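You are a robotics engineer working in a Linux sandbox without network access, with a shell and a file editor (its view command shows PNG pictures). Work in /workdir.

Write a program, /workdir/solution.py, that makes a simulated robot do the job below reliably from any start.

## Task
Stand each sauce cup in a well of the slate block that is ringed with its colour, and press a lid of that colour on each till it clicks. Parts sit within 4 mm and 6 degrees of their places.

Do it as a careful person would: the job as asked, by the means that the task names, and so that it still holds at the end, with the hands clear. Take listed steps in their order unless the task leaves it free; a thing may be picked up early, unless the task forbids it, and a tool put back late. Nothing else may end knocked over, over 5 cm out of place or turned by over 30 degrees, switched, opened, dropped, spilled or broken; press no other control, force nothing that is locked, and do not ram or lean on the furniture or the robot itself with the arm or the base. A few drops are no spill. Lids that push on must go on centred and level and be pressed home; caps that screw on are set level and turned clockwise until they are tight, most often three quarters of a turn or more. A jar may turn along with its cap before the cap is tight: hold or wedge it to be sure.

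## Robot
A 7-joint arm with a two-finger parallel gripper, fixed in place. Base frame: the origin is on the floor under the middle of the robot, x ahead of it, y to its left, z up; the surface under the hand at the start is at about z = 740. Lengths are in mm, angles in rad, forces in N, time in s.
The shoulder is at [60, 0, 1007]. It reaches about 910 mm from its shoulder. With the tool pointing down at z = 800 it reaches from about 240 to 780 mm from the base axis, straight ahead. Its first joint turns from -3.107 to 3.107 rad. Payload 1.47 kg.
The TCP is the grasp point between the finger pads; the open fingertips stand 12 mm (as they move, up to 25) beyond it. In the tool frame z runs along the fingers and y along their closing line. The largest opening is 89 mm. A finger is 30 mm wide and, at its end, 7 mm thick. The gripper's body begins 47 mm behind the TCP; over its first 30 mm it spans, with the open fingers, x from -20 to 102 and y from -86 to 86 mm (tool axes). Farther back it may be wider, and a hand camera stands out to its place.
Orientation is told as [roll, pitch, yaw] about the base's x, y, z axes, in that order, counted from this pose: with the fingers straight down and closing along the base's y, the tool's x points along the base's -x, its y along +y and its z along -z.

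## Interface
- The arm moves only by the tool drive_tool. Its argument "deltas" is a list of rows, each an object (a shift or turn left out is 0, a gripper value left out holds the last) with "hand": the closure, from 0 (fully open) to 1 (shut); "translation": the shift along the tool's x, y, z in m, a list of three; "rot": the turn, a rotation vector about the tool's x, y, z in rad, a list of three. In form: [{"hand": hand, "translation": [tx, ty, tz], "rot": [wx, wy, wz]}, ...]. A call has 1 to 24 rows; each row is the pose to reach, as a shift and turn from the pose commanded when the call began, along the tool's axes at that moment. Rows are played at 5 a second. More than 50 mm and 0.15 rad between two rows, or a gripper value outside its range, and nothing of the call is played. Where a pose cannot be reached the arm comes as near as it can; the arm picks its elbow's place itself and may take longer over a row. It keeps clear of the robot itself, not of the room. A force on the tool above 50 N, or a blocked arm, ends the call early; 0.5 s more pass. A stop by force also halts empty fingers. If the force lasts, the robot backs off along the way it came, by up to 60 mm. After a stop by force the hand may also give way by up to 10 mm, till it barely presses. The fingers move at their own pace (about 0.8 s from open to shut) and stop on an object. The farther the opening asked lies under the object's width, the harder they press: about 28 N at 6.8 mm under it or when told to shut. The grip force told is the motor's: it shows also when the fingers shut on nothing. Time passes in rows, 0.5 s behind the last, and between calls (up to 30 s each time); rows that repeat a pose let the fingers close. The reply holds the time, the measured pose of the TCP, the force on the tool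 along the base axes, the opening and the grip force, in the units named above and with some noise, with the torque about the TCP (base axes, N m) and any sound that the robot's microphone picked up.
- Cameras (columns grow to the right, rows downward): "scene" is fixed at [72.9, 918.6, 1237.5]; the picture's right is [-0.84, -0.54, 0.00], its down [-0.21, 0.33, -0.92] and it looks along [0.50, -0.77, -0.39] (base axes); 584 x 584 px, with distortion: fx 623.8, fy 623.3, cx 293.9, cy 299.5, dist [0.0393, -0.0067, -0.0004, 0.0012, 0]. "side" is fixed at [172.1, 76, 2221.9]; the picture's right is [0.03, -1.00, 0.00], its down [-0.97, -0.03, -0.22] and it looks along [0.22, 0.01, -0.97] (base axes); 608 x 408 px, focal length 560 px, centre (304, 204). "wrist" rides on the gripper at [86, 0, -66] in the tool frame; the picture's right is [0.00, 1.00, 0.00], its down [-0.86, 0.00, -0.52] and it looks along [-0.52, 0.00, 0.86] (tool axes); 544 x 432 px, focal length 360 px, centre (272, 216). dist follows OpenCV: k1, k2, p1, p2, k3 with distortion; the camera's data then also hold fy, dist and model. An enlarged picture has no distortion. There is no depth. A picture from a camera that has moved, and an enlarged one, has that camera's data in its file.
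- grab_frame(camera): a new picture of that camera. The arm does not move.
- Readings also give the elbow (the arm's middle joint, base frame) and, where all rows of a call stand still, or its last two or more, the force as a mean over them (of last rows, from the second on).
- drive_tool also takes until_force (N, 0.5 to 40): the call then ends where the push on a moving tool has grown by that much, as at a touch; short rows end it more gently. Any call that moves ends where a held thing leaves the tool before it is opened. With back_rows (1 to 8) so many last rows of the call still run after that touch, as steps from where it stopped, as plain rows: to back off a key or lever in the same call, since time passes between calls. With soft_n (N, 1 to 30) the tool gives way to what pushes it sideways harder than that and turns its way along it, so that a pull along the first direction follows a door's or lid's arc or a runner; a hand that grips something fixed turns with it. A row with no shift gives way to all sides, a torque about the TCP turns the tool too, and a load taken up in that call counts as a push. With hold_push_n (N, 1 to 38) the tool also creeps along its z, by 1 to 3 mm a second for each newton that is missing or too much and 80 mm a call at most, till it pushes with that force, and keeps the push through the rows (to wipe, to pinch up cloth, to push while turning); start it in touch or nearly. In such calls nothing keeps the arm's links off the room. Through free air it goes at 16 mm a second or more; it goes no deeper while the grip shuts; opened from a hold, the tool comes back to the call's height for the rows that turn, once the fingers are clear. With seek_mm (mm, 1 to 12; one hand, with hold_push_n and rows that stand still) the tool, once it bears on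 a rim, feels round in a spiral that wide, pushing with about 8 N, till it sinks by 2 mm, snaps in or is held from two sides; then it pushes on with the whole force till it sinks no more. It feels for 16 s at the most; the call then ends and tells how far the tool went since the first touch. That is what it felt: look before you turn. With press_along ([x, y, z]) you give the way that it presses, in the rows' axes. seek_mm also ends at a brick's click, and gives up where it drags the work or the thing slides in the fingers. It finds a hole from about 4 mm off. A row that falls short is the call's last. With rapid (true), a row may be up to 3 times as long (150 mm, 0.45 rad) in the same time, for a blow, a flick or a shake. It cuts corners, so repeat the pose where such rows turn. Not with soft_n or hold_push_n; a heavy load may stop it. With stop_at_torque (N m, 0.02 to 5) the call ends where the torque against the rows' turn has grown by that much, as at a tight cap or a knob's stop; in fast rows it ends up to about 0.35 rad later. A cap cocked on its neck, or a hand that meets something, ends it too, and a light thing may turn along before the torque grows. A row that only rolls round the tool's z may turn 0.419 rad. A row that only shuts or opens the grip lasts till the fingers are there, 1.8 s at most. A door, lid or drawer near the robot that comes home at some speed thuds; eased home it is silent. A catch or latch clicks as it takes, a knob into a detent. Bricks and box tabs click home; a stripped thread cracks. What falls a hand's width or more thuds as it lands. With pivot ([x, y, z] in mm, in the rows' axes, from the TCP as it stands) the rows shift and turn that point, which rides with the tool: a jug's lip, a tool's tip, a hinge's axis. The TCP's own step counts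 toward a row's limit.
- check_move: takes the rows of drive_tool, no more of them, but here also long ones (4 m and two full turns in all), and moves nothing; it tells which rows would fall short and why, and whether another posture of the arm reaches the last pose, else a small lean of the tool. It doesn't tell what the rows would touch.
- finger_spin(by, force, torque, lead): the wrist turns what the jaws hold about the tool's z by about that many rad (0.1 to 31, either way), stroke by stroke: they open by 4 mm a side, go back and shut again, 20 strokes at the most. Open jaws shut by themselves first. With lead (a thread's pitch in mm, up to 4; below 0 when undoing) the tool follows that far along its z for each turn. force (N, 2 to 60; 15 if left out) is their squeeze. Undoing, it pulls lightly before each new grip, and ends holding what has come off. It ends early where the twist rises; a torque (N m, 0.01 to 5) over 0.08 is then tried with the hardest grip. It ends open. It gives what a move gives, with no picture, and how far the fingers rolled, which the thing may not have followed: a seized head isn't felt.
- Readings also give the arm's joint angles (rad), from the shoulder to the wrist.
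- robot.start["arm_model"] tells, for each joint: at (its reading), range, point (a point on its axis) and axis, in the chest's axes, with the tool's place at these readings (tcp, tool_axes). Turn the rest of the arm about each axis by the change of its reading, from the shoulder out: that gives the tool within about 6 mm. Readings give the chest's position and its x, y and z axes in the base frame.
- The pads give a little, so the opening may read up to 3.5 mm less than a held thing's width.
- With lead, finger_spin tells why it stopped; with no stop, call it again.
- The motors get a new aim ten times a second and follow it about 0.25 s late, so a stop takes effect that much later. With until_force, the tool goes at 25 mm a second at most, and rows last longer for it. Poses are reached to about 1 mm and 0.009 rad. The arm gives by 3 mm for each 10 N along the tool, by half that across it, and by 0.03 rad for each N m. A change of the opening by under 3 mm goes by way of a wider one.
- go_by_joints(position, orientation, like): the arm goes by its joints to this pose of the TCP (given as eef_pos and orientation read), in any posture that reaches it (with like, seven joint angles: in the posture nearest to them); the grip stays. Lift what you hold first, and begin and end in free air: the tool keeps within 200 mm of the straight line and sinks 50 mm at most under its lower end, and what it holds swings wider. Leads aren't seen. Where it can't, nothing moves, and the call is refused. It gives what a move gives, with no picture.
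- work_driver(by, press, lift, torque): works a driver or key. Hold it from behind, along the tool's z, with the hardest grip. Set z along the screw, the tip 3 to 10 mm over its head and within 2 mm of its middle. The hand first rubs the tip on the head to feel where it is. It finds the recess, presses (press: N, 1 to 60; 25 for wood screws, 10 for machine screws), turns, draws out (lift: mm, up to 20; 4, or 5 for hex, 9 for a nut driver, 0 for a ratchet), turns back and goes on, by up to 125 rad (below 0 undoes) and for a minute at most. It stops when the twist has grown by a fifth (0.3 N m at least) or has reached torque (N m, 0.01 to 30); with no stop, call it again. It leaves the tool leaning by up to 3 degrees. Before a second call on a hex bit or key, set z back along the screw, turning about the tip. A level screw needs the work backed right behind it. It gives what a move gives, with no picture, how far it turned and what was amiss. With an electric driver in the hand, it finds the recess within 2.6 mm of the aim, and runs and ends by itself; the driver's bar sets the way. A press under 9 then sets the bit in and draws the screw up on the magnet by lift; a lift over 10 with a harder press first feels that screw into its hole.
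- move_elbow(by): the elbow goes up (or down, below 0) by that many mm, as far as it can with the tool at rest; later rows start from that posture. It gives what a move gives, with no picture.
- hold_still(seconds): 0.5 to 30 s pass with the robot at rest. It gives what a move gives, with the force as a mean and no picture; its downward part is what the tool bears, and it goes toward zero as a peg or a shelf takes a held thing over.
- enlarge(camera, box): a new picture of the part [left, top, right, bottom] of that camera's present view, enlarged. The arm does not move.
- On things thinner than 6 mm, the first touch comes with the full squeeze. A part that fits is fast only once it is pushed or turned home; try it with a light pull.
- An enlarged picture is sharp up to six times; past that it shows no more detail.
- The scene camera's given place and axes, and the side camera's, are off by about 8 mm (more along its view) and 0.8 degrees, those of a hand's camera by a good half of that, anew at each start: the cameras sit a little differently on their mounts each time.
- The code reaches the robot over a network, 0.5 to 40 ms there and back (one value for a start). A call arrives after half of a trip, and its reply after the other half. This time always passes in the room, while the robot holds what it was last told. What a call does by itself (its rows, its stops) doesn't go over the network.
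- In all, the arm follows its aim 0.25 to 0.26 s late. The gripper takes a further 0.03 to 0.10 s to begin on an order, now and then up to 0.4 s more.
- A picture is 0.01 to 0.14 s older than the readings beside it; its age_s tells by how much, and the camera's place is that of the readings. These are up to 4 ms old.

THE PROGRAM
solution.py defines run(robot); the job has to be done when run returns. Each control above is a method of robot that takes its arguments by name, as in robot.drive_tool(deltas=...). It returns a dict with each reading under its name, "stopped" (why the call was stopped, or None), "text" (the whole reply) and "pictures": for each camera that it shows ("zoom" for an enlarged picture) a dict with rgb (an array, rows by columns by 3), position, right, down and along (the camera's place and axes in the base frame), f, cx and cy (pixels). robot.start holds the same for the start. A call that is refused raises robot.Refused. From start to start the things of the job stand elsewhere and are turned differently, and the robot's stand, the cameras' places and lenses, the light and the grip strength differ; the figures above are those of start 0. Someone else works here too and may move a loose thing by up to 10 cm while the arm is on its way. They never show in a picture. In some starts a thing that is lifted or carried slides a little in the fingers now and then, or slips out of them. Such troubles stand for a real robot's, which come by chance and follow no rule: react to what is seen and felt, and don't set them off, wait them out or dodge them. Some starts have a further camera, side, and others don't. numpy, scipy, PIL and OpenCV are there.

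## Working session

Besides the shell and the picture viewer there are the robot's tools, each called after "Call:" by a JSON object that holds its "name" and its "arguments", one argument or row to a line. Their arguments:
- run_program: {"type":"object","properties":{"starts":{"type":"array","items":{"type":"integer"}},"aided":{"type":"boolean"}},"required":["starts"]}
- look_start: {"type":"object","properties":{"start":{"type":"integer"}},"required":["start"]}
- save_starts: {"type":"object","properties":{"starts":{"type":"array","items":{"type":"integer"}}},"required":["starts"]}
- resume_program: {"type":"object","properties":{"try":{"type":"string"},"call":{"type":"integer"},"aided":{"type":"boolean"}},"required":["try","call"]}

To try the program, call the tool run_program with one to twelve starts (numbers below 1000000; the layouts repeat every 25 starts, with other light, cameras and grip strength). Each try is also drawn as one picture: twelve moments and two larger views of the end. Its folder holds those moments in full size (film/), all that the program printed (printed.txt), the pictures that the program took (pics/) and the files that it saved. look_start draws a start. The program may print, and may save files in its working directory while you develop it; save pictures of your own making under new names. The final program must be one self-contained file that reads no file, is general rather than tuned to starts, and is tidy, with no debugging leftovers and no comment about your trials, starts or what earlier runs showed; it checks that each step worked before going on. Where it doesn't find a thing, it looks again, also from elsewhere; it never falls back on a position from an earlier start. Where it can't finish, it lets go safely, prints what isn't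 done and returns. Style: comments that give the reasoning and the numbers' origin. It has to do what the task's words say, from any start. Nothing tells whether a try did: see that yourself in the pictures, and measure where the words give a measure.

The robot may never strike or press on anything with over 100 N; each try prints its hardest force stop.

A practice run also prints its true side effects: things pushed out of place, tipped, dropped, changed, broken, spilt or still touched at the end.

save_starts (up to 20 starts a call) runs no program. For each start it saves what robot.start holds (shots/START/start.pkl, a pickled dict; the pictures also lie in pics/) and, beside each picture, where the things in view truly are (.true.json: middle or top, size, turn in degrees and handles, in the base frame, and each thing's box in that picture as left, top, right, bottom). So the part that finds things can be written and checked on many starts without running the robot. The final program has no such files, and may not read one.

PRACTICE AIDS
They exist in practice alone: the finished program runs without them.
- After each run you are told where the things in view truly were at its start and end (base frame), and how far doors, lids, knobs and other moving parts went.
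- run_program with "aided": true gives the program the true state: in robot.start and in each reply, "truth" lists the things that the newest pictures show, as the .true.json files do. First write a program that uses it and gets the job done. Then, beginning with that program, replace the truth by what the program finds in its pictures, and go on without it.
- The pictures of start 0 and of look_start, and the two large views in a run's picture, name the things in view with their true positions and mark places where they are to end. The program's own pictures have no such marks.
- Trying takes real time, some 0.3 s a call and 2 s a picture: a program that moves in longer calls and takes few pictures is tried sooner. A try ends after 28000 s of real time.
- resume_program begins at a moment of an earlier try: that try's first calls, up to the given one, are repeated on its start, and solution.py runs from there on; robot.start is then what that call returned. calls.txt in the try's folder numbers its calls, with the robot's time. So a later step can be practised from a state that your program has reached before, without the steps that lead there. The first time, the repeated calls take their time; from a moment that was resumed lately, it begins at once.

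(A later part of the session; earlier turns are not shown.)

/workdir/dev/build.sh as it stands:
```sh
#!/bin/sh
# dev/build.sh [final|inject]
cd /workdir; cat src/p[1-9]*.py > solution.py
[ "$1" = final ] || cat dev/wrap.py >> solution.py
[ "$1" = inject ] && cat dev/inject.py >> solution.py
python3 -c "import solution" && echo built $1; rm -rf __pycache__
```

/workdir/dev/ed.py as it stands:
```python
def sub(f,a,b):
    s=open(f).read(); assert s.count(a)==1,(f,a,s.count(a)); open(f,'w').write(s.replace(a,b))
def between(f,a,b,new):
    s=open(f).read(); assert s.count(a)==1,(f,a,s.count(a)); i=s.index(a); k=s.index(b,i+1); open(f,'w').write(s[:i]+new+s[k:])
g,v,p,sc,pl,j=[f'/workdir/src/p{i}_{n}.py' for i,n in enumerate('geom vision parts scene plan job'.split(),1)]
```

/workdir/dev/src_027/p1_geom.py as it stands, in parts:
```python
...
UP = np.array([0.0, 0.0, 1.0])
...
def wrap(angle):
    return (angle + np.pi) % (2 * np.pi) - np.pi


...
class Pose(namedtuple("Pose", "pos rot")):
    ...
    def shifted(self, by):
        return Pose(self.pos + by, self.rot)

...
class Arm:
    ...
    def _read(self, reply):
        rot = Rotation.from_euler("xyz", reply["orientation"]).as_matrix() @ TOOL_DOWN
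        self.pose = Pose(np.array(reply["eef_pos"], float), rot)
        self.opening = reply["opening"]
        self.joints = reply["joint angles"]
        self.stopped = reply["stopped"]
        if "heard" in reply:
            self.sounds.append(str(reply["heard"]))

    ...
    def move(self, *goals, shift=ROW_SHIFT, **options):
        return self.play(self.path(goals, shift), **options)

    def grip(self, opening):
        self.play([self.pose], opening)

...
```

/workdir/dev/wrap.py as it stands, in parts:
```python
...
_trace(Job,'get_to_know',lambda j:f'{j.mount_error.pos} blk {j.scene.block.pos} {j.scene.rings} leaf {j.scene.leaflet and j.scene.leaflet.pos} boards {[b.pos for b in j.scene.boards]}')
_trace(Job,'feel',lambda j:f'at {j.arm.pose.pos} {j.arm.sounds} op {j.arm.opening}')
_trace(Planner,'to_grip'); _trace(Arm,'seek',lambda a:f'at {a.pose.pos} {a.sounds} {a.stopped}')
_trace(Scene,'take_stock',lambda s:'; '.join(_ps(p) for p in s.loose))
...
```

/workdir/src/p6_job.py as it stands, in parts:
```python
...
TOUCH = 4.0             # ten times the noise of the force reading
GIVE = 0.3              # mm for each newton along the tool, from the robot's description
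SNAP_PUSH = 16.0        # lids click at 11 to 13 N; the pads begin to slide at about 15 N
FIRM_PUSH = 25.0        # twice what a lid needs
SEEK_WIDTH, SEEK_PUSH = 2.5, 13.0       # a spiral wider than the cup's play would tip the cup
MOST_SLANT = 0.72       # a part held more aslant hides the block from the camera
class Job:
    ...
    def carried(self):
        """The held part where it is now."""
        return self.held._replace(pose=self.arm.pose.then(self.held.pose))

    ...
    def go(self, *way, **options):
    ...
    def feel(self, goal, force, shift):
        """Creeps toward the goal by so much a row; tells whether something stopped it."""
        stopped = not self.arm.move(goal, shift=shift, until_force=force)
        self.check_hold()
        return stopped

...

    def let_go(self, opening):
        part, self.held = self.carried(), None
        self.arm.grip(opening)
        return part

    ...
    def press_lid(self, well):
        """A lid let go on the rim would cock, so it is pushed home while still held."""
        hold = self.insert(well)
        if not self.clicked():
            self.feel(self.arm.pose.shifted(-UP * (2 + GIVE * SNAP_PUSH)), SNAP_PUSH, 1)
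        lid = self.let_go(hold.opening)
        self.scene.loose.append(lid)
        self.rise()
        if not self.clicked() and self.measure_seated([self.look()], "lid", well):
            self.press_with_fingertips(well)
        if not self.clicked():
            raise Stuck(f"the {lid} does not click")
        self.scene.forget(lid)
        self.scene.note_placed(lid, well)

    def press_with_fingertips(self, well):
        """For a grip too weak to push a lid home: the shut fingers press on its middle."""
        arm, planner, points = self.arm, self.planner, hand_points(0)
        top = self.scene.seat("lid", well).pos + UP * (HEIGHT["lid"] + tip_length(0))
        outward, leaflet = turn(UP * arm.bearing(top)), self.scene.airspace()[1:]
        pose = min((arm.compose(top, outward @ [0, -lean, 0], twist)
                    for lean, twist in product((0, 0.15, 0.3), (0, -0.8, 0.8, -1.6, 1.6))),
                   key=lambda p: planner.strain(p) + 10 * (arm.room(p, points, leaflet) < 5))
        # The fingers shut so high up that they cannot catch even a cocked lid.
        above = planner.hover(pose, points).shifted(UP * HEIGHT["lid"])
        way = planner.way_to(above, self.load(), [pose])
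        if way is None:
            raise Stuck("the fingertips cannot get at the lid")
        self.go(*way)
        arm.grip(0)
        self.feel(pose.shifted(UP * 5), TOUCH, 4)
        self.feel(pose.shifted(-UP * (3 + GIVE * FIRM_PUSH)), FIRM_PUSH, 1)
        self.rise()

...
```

```bash
cd /workdir; ls dev; for s in 300 302 308 309 310; do echo == $s; n=$(grep -n "press_with_fingertips" runs/028_start$s/log.txt | head -1 | cut -d: -f1); sed -n "$((n-12)),$((n))p" runs/028_start$s/log.txt | grep -v "block\|measure_seated" | cut -c1-150; done
```

```text
acc.py
ba.py
base.py
build.sh
cal.pkl
col.py
collect.py
data.py
ed.py
fixed.json
inject.py
lib.py
m.png
m1.png
m2.png
mont.py
src_023
src_026b
src_027
summ.py
t_blk.py
t_blur.py
t_cal.py
t_cal2.py
t_cal3.py
t_det.py
t_drop.py
t_fill.py
t_fp.py
t_map.py
t_one.py
t_plan.py
t_prof.py
t_replay.py
t_show.py
t_up.py
v.py
wrap.py
== 300
[260] measure_held [V54] -> None held [-0.1 -0.3 14. ] ax [  0.1  -2.1 -57.3] op 55.8 J [-0.3  0.5  0.5  1.8 -0.3  0.9  0.7] 0.0s
[260] aim [0] -> Hold([609. 107. 806.] lean2 tw-0.47 sl168 op66.0 way1)  0.1s
[261] feel [[609. 107. 824.] lean2 tw-0.47 sl166, 4.00, 5] -> False at [610.2 105.7 824.5] [] op 55.8 0.0s
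[262] feel [[609. 107. 815.] lean2 tw-0.47 sl167, 4.00, 3] -> False at [608.2 107.  815.6] [] op 55.8 0.0s
[263] feel [[609. 107. 801.] lean2 tw-0.47 sl168, 4.00, 1.20] -> True at [609.3 106.9 806.7] [] op 55.8 0.0s
[264] feel [[609.3 106.9 799.9] lean2 tw-0.47 sl168, 16.00, 1] -> False at [609.7 107.2 806.2] [] op 55.8 0.0s
[268]    fit [V55] 1 yellow lid [609.5 108.5 788.5] T0.6 d [0.3 0.6 0.1] 0.79
[272] feel [[609.1 107.8 822.5] lean0 tw0.00 sl161, 4.00, 4] -> False at [609.2 109.3 823. ] [] op 0.0 0.0s
[273]    heard snap
[273] feel [[609.1 107.8 807. ] lean0 tw0.00 sl163, 25.00, 1] -> False at [610.3 108.2 815.6] ['snap'] op 0.0 0.0s
[274] press_with_fingertips [0] -> None  0.0s
== 302
[315] measure_held [V63] -> None held [-0.   0.5 14.5] ax [  0.6  -0.2 -57.3] op 55.8 J [ 0.5  0.3 -0.2  2.   0.1  0.8  0.3] 0.0s
[315] aim [5] -> Hold([563.6 138.3 805.1] lean1 tw-0.38 sl203 op66.0 way1)  0.1s
[316] feel [[563.6 138.3 823.1] lean1 tw-0.38 sl201, 4.00, 5] -> False at [564.1 139.2 824. ] [] op 55.8 0.0s
[317] feel [[563.6 138.3 814.1] lean1 tw-0.38 sl202, 4.00, 3] -> False at [563.4 137.9 813.7] [] op 55.8 0.0s
[318] feel [[563.6 138.3 800.1] lean1 tw-0.38 sl204, 4.00, 1.20] -> True at [563.9 138.3 807. ] [] op 55.8 0.0s
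[319] feel [[563.9 138.3 800.2] lean1 tw-0.38 sl203, 16.00, 1] -> False at [564.2 138.7 806.6] [] op 55.8 0.0s
[323]    fit [V64] 1 yellow lid [563.1 138.6 787.2] T1.0 d [-0.5  0.7  0.2] 0.80
[327] feel [[563.7 137.9 821.1] lean0 tw0.00 sl199, 4.00, 4] -> False at [563.2 136.7 820.2] [] op 0.0 0.0s
[328]    heard snap
[328] feel [[563.7 137.9 805.6] lean0 tw0.00 sl200, 25.00, 1] -> False at [565.6 138.5 815.4] ['snap'] op 0.0 0.0s
[329] press_with_fingertips [5] -> None  0.0s
== 308
[288] measure_held [V58] -> None held [-0.7 -0.3 15.9] ax [ -1.4  -0.9 -57.3] op 56.6 J [ 0.4  0.5 -0.1  1.8  0.1  0.9  0.4] 0.0s
[288] aim [5] -> Hold([607.7 142.  806.8] lean2 tw-0.46 sl153 op66.0 way1)  0.1s
[289] feel [[607.7 142.  824.8] lean2 tw-0.46 sl151, 4.00, 5] -> False at [607.  143.1 824.4] [] op 56.6 0.0s
[290] feel [[607.7 142.  815.8] lean2 tw-0.46 sl152, 4.00, 3] -> False at [607.9 141.9 817.7] [] op 56.6 0.0s
[291] feel [[607.7 142.  801.8] lean2 tw-0.46 sl153, 4.00, 1.20] -> True at [607.7 142.3 808.2] [] op 56.6 0.0s
[292] feel [[607.7 142.3 801.4] lean2 tw-0.46 sl153, 16.00, 1] -> False at [608.2 142.6 807.6] [] op 56.6 0.0s
[296]    fit [V59] 1 yellow lid [605.7 143.4 787.6] T0.7 d [-1.1  0.7  0.3] 0.75
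[300] feel [[606.8 142.7 821.4] lean0 tw0.00 sl156, 4.00, 4] -> False at [607.1 142.7 820.5] [] op 0.1 0.0s
[301]    heard snap
[301] feel [[606.8 142.7 805.9] lean0 tw0.00 sl158, 25.00, 1] -> False at [607.8 144.3 815.6] ['snap'] op 0.1 0.0s
[302] press_with_fingertips [5] -> None  0.0s
== 309
[399] measure_held [V79] -> None held [-8.3  0.1 19.3] ax [ 26.2  -0.3 -51. ] op 56.0 J [ 0.1  0.3 -0.   2.3  0.3  0.  -0.4] 0.0s
[399] aim [0] -> Hold([625.2  22.  811.3] lean27 tw0.07 sl263 op66.0 way3)  0.1s
[400] feel [[625.2  22.  829.3] lean27 tw0.07 sl263, 4.00, 5] -> False at [625.3  22.7 829.4] [] op 56.0 0.0s
[401] feel [[625.2  22.  820.3] lean27 tw0.07 sl263, 4.00, 3] -> False at [625.5  22.3 820.3] [] op 56.0 0.0s
[402] feel [[625.2  22.  806.3] lean27 tw0.07 sl263, 4.00, 1.20] -> True at [626.2  22.1 812.8] [] op 56.0 0.0s
[403] feel [[626.2  22.1 806. ] lean28 tw0.07 sl263, 16.00, 1] -> False at [626.2  22.1 811.6] [] op 56.0 0.0s
[407]    fit [V80] 1 yellow lid [627.7  22.2 786.9] T0.8 d [ 1.2 -0.   0.2] 0.85
[411] feel [[626.6  22.2 820.8] lean0 tw0.00 sl154, 4.00, 4] -> False at [627.3  22.9 821.5] [] op 0.2 0.0s
[412]    heard snap
[412] feel [[626.6  22.2 805.3] lean0 tw0.00 sl156, 25.00, 1] -> False at [627.7  22.5 815.4] ['snap'] op 0.2 0.0s
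[413] press_with_fingertips [0] -> None  0.0s
== 310
[343] measure_held [V68] -> None held [-2.2  0.2 15.2] ax [  1.2  -0.  -57.3] op 56.3 J [ 0.3  0.4 -0.4  1.9  0.2  0.8  0.3] 0.0s
[343] aim [0] -> Hold([596.7 -26.7 806.4] lean1 tw-0.47 sl190 op66.0 way1)  0.1s
[344] feel [[596.7 -26.7 824.4] lean1 tw-0.47 sl188, 4.00, 5] -> False at [595.4 -27.5 824.1] [] op 56.3 0.0s
[345] feel [[596.7 -26.7 815.4] lean1 tw-0.47 sl189, 4.00, 3] -> False at [596.5 -27.5 815.2] [] op 56.3 0.0s
[346] feel [[596.7 -26.7 801.4] lean1 tw-0.47 sl190, 4.00, 1.20] -> True at [598.2 -27.2 809. ] [] op 56.3 0.0s
[347] feel [[598.2 -27.2 802.2] lean1 tw-0.47 sl189, 16.00, 1] -> False at [597.4 -26.7 807.6] [] op 56.3 0.0s
[351]    fit [V69] 1 yellow lid [594.7 -25.4 788. ] T0.9 d [-0.3  0.5  0.5] 0.83
[355] feel [[595.  -26.  821.6] lean0 tw0.00 sl185, 4.00, 4] -> False at [595.  -24.5 821.3] [] op 0.0 0.0s
[356]    heard snap
[356] feel [[595.  -26.  806.1] lean0 tw0.00 sl187, 25.00, 1] -> False at [596.7 -26.7 815.7] ['snap'] op 0.0 0.0s
[357] press_with_fingertips [0] -> None  0.0s
```

```bash
cd /workdir
cat > dev/xbase.py <<'E'
import numpy as np
from scipy.spatial.transform import Rotation as R
D=np.diag([-1.,1,-1])
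class A:
    def __init__(s,r): s.r=r; s.d=r.start
    @property
    def pos(s): return np.array(s.d['eef_pos'],float)
    @property
    def rot(s): return R.from_euler('xyz',s.d['orientation']).as_matrix()@D
    def mv(s,to=None,dz=0,step=5,op=None,hold=0,tag='',**k):
        to=s.pos+[0,0,dz] if to is None else np.array(to,float)
        n=max(1,int(np.ceil(np.linalg.norm(to-s.pos)/step)))
        rows=[{'translation':((to-s.pos)*min(i+1,n)/n@s.rot/1000).tolist()} for i in range(n+hold)]
        if op is not None:
            for r in rows: r['hand']=1-op/89
        s.d=s.r.drive_tool(deltas=rows,**k); s.show(tag)
    def rest(s,t=.5,tag='rest'): s.d=s.r.hold_still(seconds=t); s.show(tag)
    def show(s,tag):
        d=s.d
        if tag: print(tag,d['eef_pos'],'F',d['contact_force'],'op',d['opening'],d.get('heard',''),(d['stopped'] or '')[:40])
E
cp dev/xbase.py solution.py; cat >> solution.py <<'E'
def run(robot):
    a=A(robot); a.show('start')
    a.mv([564.6,138.3,815]); a.mv([564.6,138.3,806.2],step=3,tag='down'); a.mv(op=0,tag='grip')
    a.mv(dz=8,step=2,tag='lift8')
    d=robot.grab_frame(camera='wrist')
    print([t for t in d['truth'] if 'yellow' in t['name'] or 'mustard' in t['name']])
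    a.mv(dz=-8,step=2,tag='back'); a.mv(op=66); a.mv(dz=45); a.mv(op=0)
    a.mv([564.6,138.3,826]); a.mv([564.6,138.3,812],step=1,until_force=2,tag='touch')
    for f in (8,14,20,26,32):
        a.mv(hold=9,hold_push_n=f,tag=f'push{f}')
    a.mv(dz=50)
E
python3 -c "import solution" && echo built; rm -rf __pycache__
```

```text
built
```

Call:
{"name": "resume_program", "arguments": {
  "try": "028_start303",
  "call": 387,
  "aided": true
}}

```text
start 303: the program ran to its end; ended at 470 s after 17 calls; force stops 0; side effects: none; picture: runs/029_start303/film.png
truly, at the start (base frame, mm): slate sauce block middle [605.0, 55.0, 754.0], turned -90.0 degrees; tartar sauce cup middle [475.0, 275.0, 763.0], turned -81.0 degrees; hot sauce cup middle [533.0, 477.0, 758.0], turned 115.0 degrees; tartar sauce cup middle [600.0, 290.0, 766.0], turned -38.0 degrees; mustard sauce cup middle [509.0, 348.0, 766.0], turned -78.0 degrees; tartar sauce cup middle [704.0, 260.0, 766.0], turned 29.0 degrees; hot sauce cup middle [435.0, 189.0, 758.0], turned -92.0 degrees; cream cup lid middle [708.0, -163.0, 753.0], turned 49.0 degrees; red cup lid middle [547.0, -272.0, 753.0], turned 75.0 degrees; cream cup lid middle [475.0, -365.0, 745.0], turned 100.0 degrees; yellow cup lid middle [489.0, -179.0, 753.0], turned -83.0 degrees; cream cup lid middle [425.0, -55.0, 745.0], turned 118.0 degrees; red cup lid middle [873.0, -248.0, 745.0], turned -159.0 degrees; blue lid board middle [610.0, -210.0, 744.0], turned -90.0 degrees
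truly, at the end (base frame, mm): slate sauce block middle [605.0, 55.0, 754.0], turned -90.0 degrees; tartar sauce cup middle [647.0, -27.0, 770.0], turned -81.0 degrees; hot sauce cup middle [646.0, 57.0, 770.0], turned 147.0 degrees; tartar sauce cup middle [648.0, 137.0, 770.0], turned -34.0 degrees; mustard sauce cup middle [565.0, 139.0, 770.0], turned -79.0 degrees; tartar sauce cup middle [565.0, 55.0, 770.0], turned 29.0 degrees; hot sauce cup middle [564.0, -28.0, 770.0], turned -93.0 degrees; cream cup lid middle [648.0, 137.0, 787.0], turned 50.0 degrees; red cup lid middle [547.0, -272.0, 753.0], turned 75.0 degrees; cream cup lid middle [475.0, -365.0, 745.0], turned 100.0 degrees; yellow cup lid middle [565.0, 139.0, 788.0], turned -82.0 degrees; cream cup lid middle [647.0, -27.0, 787.0], turned 119.0 degrees; red cup lid middle [873.0, -248.0, 745.0], turned -159.0 degrees; brown cup board middle [610.0, 320.0, 744.0], turned -90.0 degrees; sauce cup leaflet middle [865.0, 55.0, 873.0], turned -90.0 degrees; blue lid board middle [610.0, -210.0, 744.0], turned -90.0 degrees
start [563.5, 137.3, 821.7] F [0.4, -0.3, 0.1] op 66.4  
down [563.5, 138.7, 804.9] F [-0.5, -0.4, -0.2] op 66.4  
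grip [563.5, 138.6, 805.3] F [0.8, -0.3, 1.3] op 56.2  
lift8 [564.8, 140.0, 814.0] F [0.2, 0.0, -0.5] op 56.2  
[{'name': 'mustard sauce cup', 'centre': [566.0, 139.0, 779.0], 'size': [49.0, 49.0, 36.0], 'yaw': -79.0, 'tilt': 0, 'foot_top_z': [761.0, 797.0]}, {'name': 'yellow cup lid', 'centre': [566.0, 140.0, 797.0], 'size': [56.0, 56.0, 10.0], 'yaw': -82.0, 'tilt': 0, 'foot_top_z': [792.0, 801.0]}]
back [564.0, 140.0, 806.1] F [0.2, 0.3, -0.2] op 56.2  
touch [564.7, 138.5, 817.2] F [-0.7, 0.0, -0.4] op 0.2  stopped in row 12: the force on the tool
push8 [564.9, 138.4, 816.9] F [-2.2, 0.4, 9.3] op 0.2  
push14 [566.1, 138.7, 816.6] F [-4.5, -1.9, 13.3] op 0.2  
push20 [566.2, 138.7, 816.5] F [-6.1, -0.8, 21.1] op 0.2  
push26 [566.3, 138.7, 816.4] F [-9.0, -2.7, 26.0] op 0.2  
push32 [566.4, 138.7, 816.3] F [-12.0, -3.1, 31.1] op 0.2
```

```bash
cd /workdir && cp dev/xbase.py solution.py; cat >> solution.py <<'E'
def run(robot):
    a=A(robot); a.show('start')
    if a.d['opening']<5: a.mv(dz=-8,step=1,until_force=2,tag='touch')
    for dz in np.arange(2,13,.7):
        a.mv(dz=-dz,step=20,hold=2,tag=f'dz{dz:.1f}')
        if 'heard' in a.d: break
    a.mv(op=66 if a.d['opening']>5 else 0); a.mv(dz=50)
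E
python3 -c "import solution" && echo built; rm -rf __pycache__
```

```text
built
```

Call:
{"name": "resume_program", "arguments": {
  "try": "028_start302",
  "call": 318
}}

```text
start 302: the program ran to its end; ended at 353 s after 5 calls; force stops 0; side effects: none; picture: runs/030_start302/film.png
truly, at the start (base frame, mm): slate sauce block middle [605.0, 55.0, 754.0], turned -90.0 degrees; tartar sauce cup middle [561.0, 330.0, 766.0], turned 58.0 degrees; hot sauce cup middle [453.0, 126.0, 758.0], turned -72.0 degrees; tartar sauce cup middle [458.0, 23.0, 758.0], turned 83.0 degrees; mustard sauce cup middle [800.0, 444.0, 758.0], turned 124.0 degrees; tartar sauce cup middle [389.0, 221.0, 758.0], turned -176.0 degrees; hot sauce cup middle [588.0, 469.0, 758.0], turned -155.0 degrees; cream cup lid middle [407.0, -264.0, 745.0], turned 42.0 degrees; red cup lid middle [425.0, -162.0, 745.0], turned 83.0 degrees; cream cup lid middle [723.0, -251.0, 753.0], turned 83.0 degrees; yellow cup lid middle [469.0, -63.0, 745.0], turned 93.0 degrees; cream cup lid middle [628.0, -209.0, 753.0], turned -68.0 degrees; red cup lid middle [747.0, -374.0, 745.0], turned 158.0 degrees; blue lid board middle [610.0, -210.0, 744.0], turned -90.0 degrees
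truly, at the end (base frame, mm): slate sauce block middle [605.0, 55.0, 754.0], turned -90.0 degrees; tartar sauce cup middle [564.0, 56.0, 770.0], turned 59.0 degrees; hot sauce cup middle [647.0, 56.0, 770.0], turned -72.0 degrees; tartar sauce cup middle [646.0, -26.0, 770.0], turned 83.0 degrees; mustard sauce cup middle [566.0, 139.0, 770.0], turned 125.0 degrees; tartar sauce cup middle [646.0, 137.0, 770.0], turned -176.0 degrees; hot sauce cup middle [565.0, -27.0, 770.0], turned -154.0 degrees; cream cup lid middle [407.0, -264.0, 745.0], turned 42.0 degrees; red cup lid middle [425.0, -162.0, 745.0], turned 83.0 degrees; cream cup lid middle [723.0, -251.0, 753.0], turned 83.0 degrees; yellow cup lid middle [566.0, 139.0, 787.0], turned 93.0 degrees; cream cup lid middle [628.0, -209.0, 753.0], turned -68.0 degrees; red cup lid middle [747.0, -374.0, 745.0], turned 158.0 degrees; brown cup board middle [616.0, 336.0, 744.0], turned -95.0 degrees; sauce cup leaflet middle [865.0, 55.0, 873.0], turned -90.0 degrees; blue lid board middle [610.0, -210.0, 744.0], turned -90.0 degrees
start [563.9, 138.3, 807.0] F [-0.6, -0.1, 1.0] op 55.5  stopped in row 10: the force on the tool
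dz2.0 [564.0, 138.6, 806.9] F [-0.4, -0.5, 3.1] op 55.5  
dz2.7 [564.8, 138.8, 806.6] F [-2.7, -1.6, 8.3] op 55.5  
dz3.4 [565.4, 139.1, 805.4] F [-2.6, -1.3, 12.6] op 55.5 snap
```

Call:
{"name": "resume_program", "arguments": {
  "try": "028_start300",
  "call": 272
}}

```text
start 300: the program ran to its end; ended at 318 s after 6 calls; force stops 0; side effects: none; picture: runs/031_start300/film.png
truly, at the start (base frame, mm): slate sauce block middle [523.0, 78.0, 754.0], turned 172.0 degrees; tartar sauce cup middle [715.0, 344.0, 766.0], turned -42.0 degrees; hot sauce cup middle [534.0, 480.0, 763.0], turned 153.0 degrees; tartar sauce cup middle [419.0, 376.0, 758.0], turned -35.0 degrees; mustard sauce cup middle [620.0, 485.0, 762.0], turned 96.0 degrees; tartar sauce cup middle [706.0, 483.0, 763.0], turned 56.0 degrees; hot sauce cup middle [494.0, 246.0, 758.0], turned -118.0 degrees; cream cup lid middle [577.0, -261.0, 753.0], turned -77.0 degrees; red cup lid middle [384.0, -158.0, 745.0], turned 58.0 degrees; cream cup lid middle [709.0, -15.0, 745.0], turned 176.0 degrees; yellow cup lid middle [500.0, -69.0, 751.0], turned 4.0 degrees; cream cup lid middle [627.0, -124.0, 753.0], turned 149.0 degrees; red cup lid middle [692.0, -334.0, 745.0], turned 7.0 degrees; blue lid board middle [610.0, -160.0, 744.0], turned -90.0 degrees
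truly, at the end (base frame, mm): slate sauce block middle [523.0, 78.0, 754.0], turned 172.0 degrees; tartar sauce cup middle [438.0, 48.0, 770.0], turned -42.0 degrees; hot sauce cup middle [447.0, 131.0, 770.0], turned 150.0 degrees; tartar sauce cup middle [600.0, 27.0, 770.0], turned -34.0 degrees; mustard sauce cup middle [611.0, 108.0, 770.0], turned 97.0 degrees; tartar sauce cup middle [527.0, 118.0, 770.0], turned 58.0 degrees; hot sauce cup middle [518.0, 38.0, 770.0], turned -117.0 degrees; cream cup lid middle [577.0, -261.0, 753.0], turned -77.0 degrees; red cup lid middle [384.0, -158.0, 745.0], turned 58.0 degrees; cream cup lid middle [709.0, -15.0, 745.0], turned 176.0 degrees; yellow cup lid middle [611.0, 108.0, 787.0], turned 4.0 degrees; cream cup lid middle [627.0, -124.0, 753.0], turned 149.0 degrees; red cup lid middle [692.0, -334.0, 745.0], turned 7.0 degrees; sauce cup leaflet middle [865.0, 105.0, 873.0], turned -91.0 degrees; brown cup board middle [616.0, 370.0, 744.0], turned -89.0 degrees; blue lid board middle [610.0, -160.0, 744.0], turned -90.0 degrees
start [609.3, 109.3, 822.7] F [-0.4, -1.0, 0.1] op 0.0  
touch [609.6, 108.1, 817.2] F [-1.0, -0.3, 0.5] op 0.0  stopped in row 8: the force on the tool 
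dz2.0 [609.9, 108.1, 817.0] F [-1.8, -0.4, 3.3] op 0.0  
dz2.7 [610.6, 108.5, 816.7] F [-1.1, -0.2, 8.3] op 0.0  
dz3.4 [610.7, 108.8, 815.7] F [-4.6, -1.4, 11.9] op 0.0 snap
```

```bash
cd /workdir/dev && python3 - <<'E'
from ed import *
sub(g,'''        self.joints = reply["joint angles"]
''','''        self.push = reply["contact_force"][2]
        self.joints = reply["joint angles"]
''')
sub(j,'''GIVE = 0.3              # mm for each newton along the tool, from the robot's description
SNAP_PUSH = 16.0        # lids click at 11 to 13 N; the pads begin to slide at about 15 N
FIRM_PUSH = 25.0        # twice what a lid needs
''','''GIVE = 0.52             # mm by which arm and motors yield to each newton of a downward push
SNAP_PUSH = 16.0        # the stiffest lids click at 14 N; at much more, the pads slide
FIRM_PUSH = 28.0        # twice what such a lid needs
SNAP_TRAVEL = 1.3       # how far a lid sinks as it clicks
''')
sub(j,'''    def let_go(self, opening):
        part, self.held = self.carried(), None
''','''    def press(self, force):
        """Bears down from a touch till the push has that force, but no farther than that takes."""
        lacking = max(force - self.arm.push, 1)
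        self.feel(self.arm.pose.shifted(-UP * (SNAP_TRAVEL + GIVE * lacking)), lacking, 1)

    def let_go(self, opening):
        """A push is eased off first, or the arm would spring forward as the fingers open."""
        if self.arm.push > TOUCH:
            self.arm.move(self.arm.pose.shifted(UP * GIVE * (self.arm.push - TOUCH)))
        part, self.held = self.carried(), None
''')
sub(j,'''            self.feel(self.arm.pose.shifted(-UP * (2 + GIVE * SNAP_PUSH)), SNAP_PUSH, 1)
''','''            self.press(SNAP_PUSH)
''')
sub(j,'''        self.feel(pose.shifted(UP * 5), TOUCH, 4)
        self.feel(pose.shifted(-UP * (3 + GIVE * FIRM_PUSH)), FIRM_PUSH, 1)
''','''        if any(self.feel(pose.shifted(UP * gap), TOUCH, shift) for gap, shift in ((5, 4), (-6, 1))):
            self.press(FIRM_PUSH)
''')
sub('/workdir/dev/wrap.py',"{j.arm.sounds} op {j.arm.opening}')","{j.arm.sounds} op {j.arm.opening} F {j.arm.push}')\n_trace(Job,'let_go',lambda j:f'at {j.arm.pose.pos} F {j.arm.push}')")
sub('/workdir/dev/wrap.py',"{a.sounds} {a.stopped}')","{a.sounds} {a.stopped} F {a.push}')")
E
cd ..; n=$(grep -n "pick \[red lid" runs/028_start305/log.txt | head -1 | cut -d: -f1); sed -n "$((n+4)),$((n+10))p" runs/028_start305/log.txt | cut -c1-150; grep -h -B1 -A2 " seek " runs/028_start30[348]/log.txt | cut -c1-190; grep -n "1\.0 and\|'0\.5 to" /dev/null; dev/build.sh
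```

```text
[260] aim [2] -> Hold([648.2   5.1 805.2] lean1 tw-0.32 sl136 op66.0 way1)  0.1s
[261] feel [[648.2   5.1 823.2] lean1 tw-0.32 sl134, 4.00, 5] -> False at [648.5   5.2 823.3] [] op 55.4 0.0s
[262] feel [[648.2   5.1 814.2] lean1 tw-0.32 sl135, 4.00, 3] -> False at [648.2   5.6 814.6] [] op 55.4 0.0s
[263]    heard snap
[263] feel [[648.2   5.1 800.2] lean1 tw-0.32 sl137, 4.00, 1.20] -> True at [648.1   5.1 805.2] ['snap'] op 55.4 0.0s
[265] press_lid [2] -> None  0.1s
[273] take_stock [[V55, V56]] -> None cream lid [419.6  37.2 745.3] T0.6; red lid [ 490.8 -380.8  746.3] T2.7; cream lid [ 608.3 -375.3  750.5] T10.2;
[328]    heard snap
[328] seek [2.50, 13.00] -> None at [648.9 136.6 807.1] ['snap'] stopped in row 3: it sank and bears again, or is held from two sides; the commanded pose is now the measured one 0.0s
[330] press_lid [4] -> None  0.1s
[338] take_stock [[V65, V66]] -> None cream lid [424.9 -54.2 745. ] T0.1; cream lid [ 474.7 -364.9  745.9] T1.4; yellow lid [ 488.9 -179.1  751.8] T1.0; red lid [ 546.7 -272.   753.1] T1.4; 
--
[498]    heard snap
[498] seek [2.50, 13.00] -> None at [563.4  56.3 807.7] ['snap'] stopped in row 3: it sank and bears again, or is held from two sides; the commanded pose is now the measured one 0.0s
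[500] press_lid [3] -> None  0.1s
[508]    block 0.93 0.84 [605.2  55.1 740.2]
--
[267]    heard snap
[267] seek [2.50, 13.00] -> None at [557.1 165.5 806.6] ['snap'] stopped in row 3: it sank and bears again, or is held from two sides; the commanded pose is now the measured one 0.0s
[269] press_lid [5] -> None  0.1s
[277] take_stock [[V55, V56]] -> None red lid [379.7 -81.7 745.9] T1.2; red lid [ 691.4 -345.9  748.1] T5.8; cream lid [ 428.2 -307.8  745.7] T0.8; cream lid [ 757.6 -226.8  750.2] T7.8; cre
--
[324]    heard snap
[324] seek [2.50, 13.00] -> None at [642.2 170.  805.7] ['snap'] stopped in row 3: it sank and bears again, or is held from two sides; the commanded pose is now the measured one 0.0s
[326] press_lid [4] -> None  0.7s
[334] take_stock [[V65, V66]] -> None cream lid [ 757.9 -227.1  750.1] T9.1; red lid [ 690.2 -346.9  745.6] T0.7; cream lid [ 427.5 -308.   745.5] T0.4 0.6s
--
[381]    heard snap
[381] seek [2.50, 13.00] -> None at [649.9   6.3 806.4] ['snap'] stopped in row 3: it sank and bears again, or is held from two sides; the commanded pose is now the measured one 0.0s
[383] press_lid [0] -> None  0.7s
[391] take_stock [[V75, V76]] -> None red lid [ 691.6 -346.   745.8] T1.0 0.4s
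--
[357]    heard snap
[357] seek [2.50, 13.00] -> None at [617.2  61.8 808.1] ['snap'] stopped in row 3: it sank and bears again, or is held from two sides; the commanded pose is now the measured one 0.0s
[359] press_lid [3] -> None  0.7s
[367] take_stock [[V70, V71]] -> None cream lid [ 474.6 -274.9  745.5] T0.2; red lid [ 621.9 -338.4  749.5] T8.9; red lid [ 866.2 -209.8  745.8] T1.1 0.5s
--
[386]    heard snap
[386] seek [2.50, 13.00] -> None at [708.9 -10.4 808.7] ['snap'] stopped in row 3: it sank and bears again, or is held from two sides; the commanded pose is now the measured one 0.0s
[388] press_lid [0] -> None  0.7s
[396] take_stock [[V75, V76]] -> None red lid [ 865.6 -208.2  745.4] T0.3; red lid [ 621.9 -338.4  749.5] T8.9 0.5s
built
```

```bash
cd /workdir/dev && python3 - <<'E'
from ed import *
between(j,'    def press(self, force):','        part, self.held = self.carried(), None\n        self.arm.grip(opening)','''    def press(self, force):
        """Bears down from a touch with that force, then eases off so that the arm cannot spring."""
        arm = self.arm
        self.feel(arm.pose.shifted(-UP * (SNAP_TRAVEL + GIVE * force)), force, 1)
        if arm.push > TOUCH:
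            self.go(arm.pose.shifted(UP * GIVE * (arm.push - TOUCH)))

    def let_go(self, opening):
''')
E
cd ..; grep -n "def press(" -A14 src/p6_job.py; dev/build.sh
```

```text
82:    def press(self, force):
83-        """Bears down from a touch with that force, then eases off so that the arm cannot spring."""
84-        arm = self.arm
85-        self.feel(arm.pose.shifted(-UP * (SNAP_TRAVEL + GIVE * force)), force, 1)
86-        if arm.push > TOUCH:
87-            self.go(arm.pose.shifted(UP * GIVE * (arm.push - TOUCH)))
88-
89-    def let_go(self, opening):
90-        part, self.held = self.carried(), None
91-        self.arm.grip(opening)
92-        return part
93-
94-    # ---- looking
95-
96-    def look(self):
built
```

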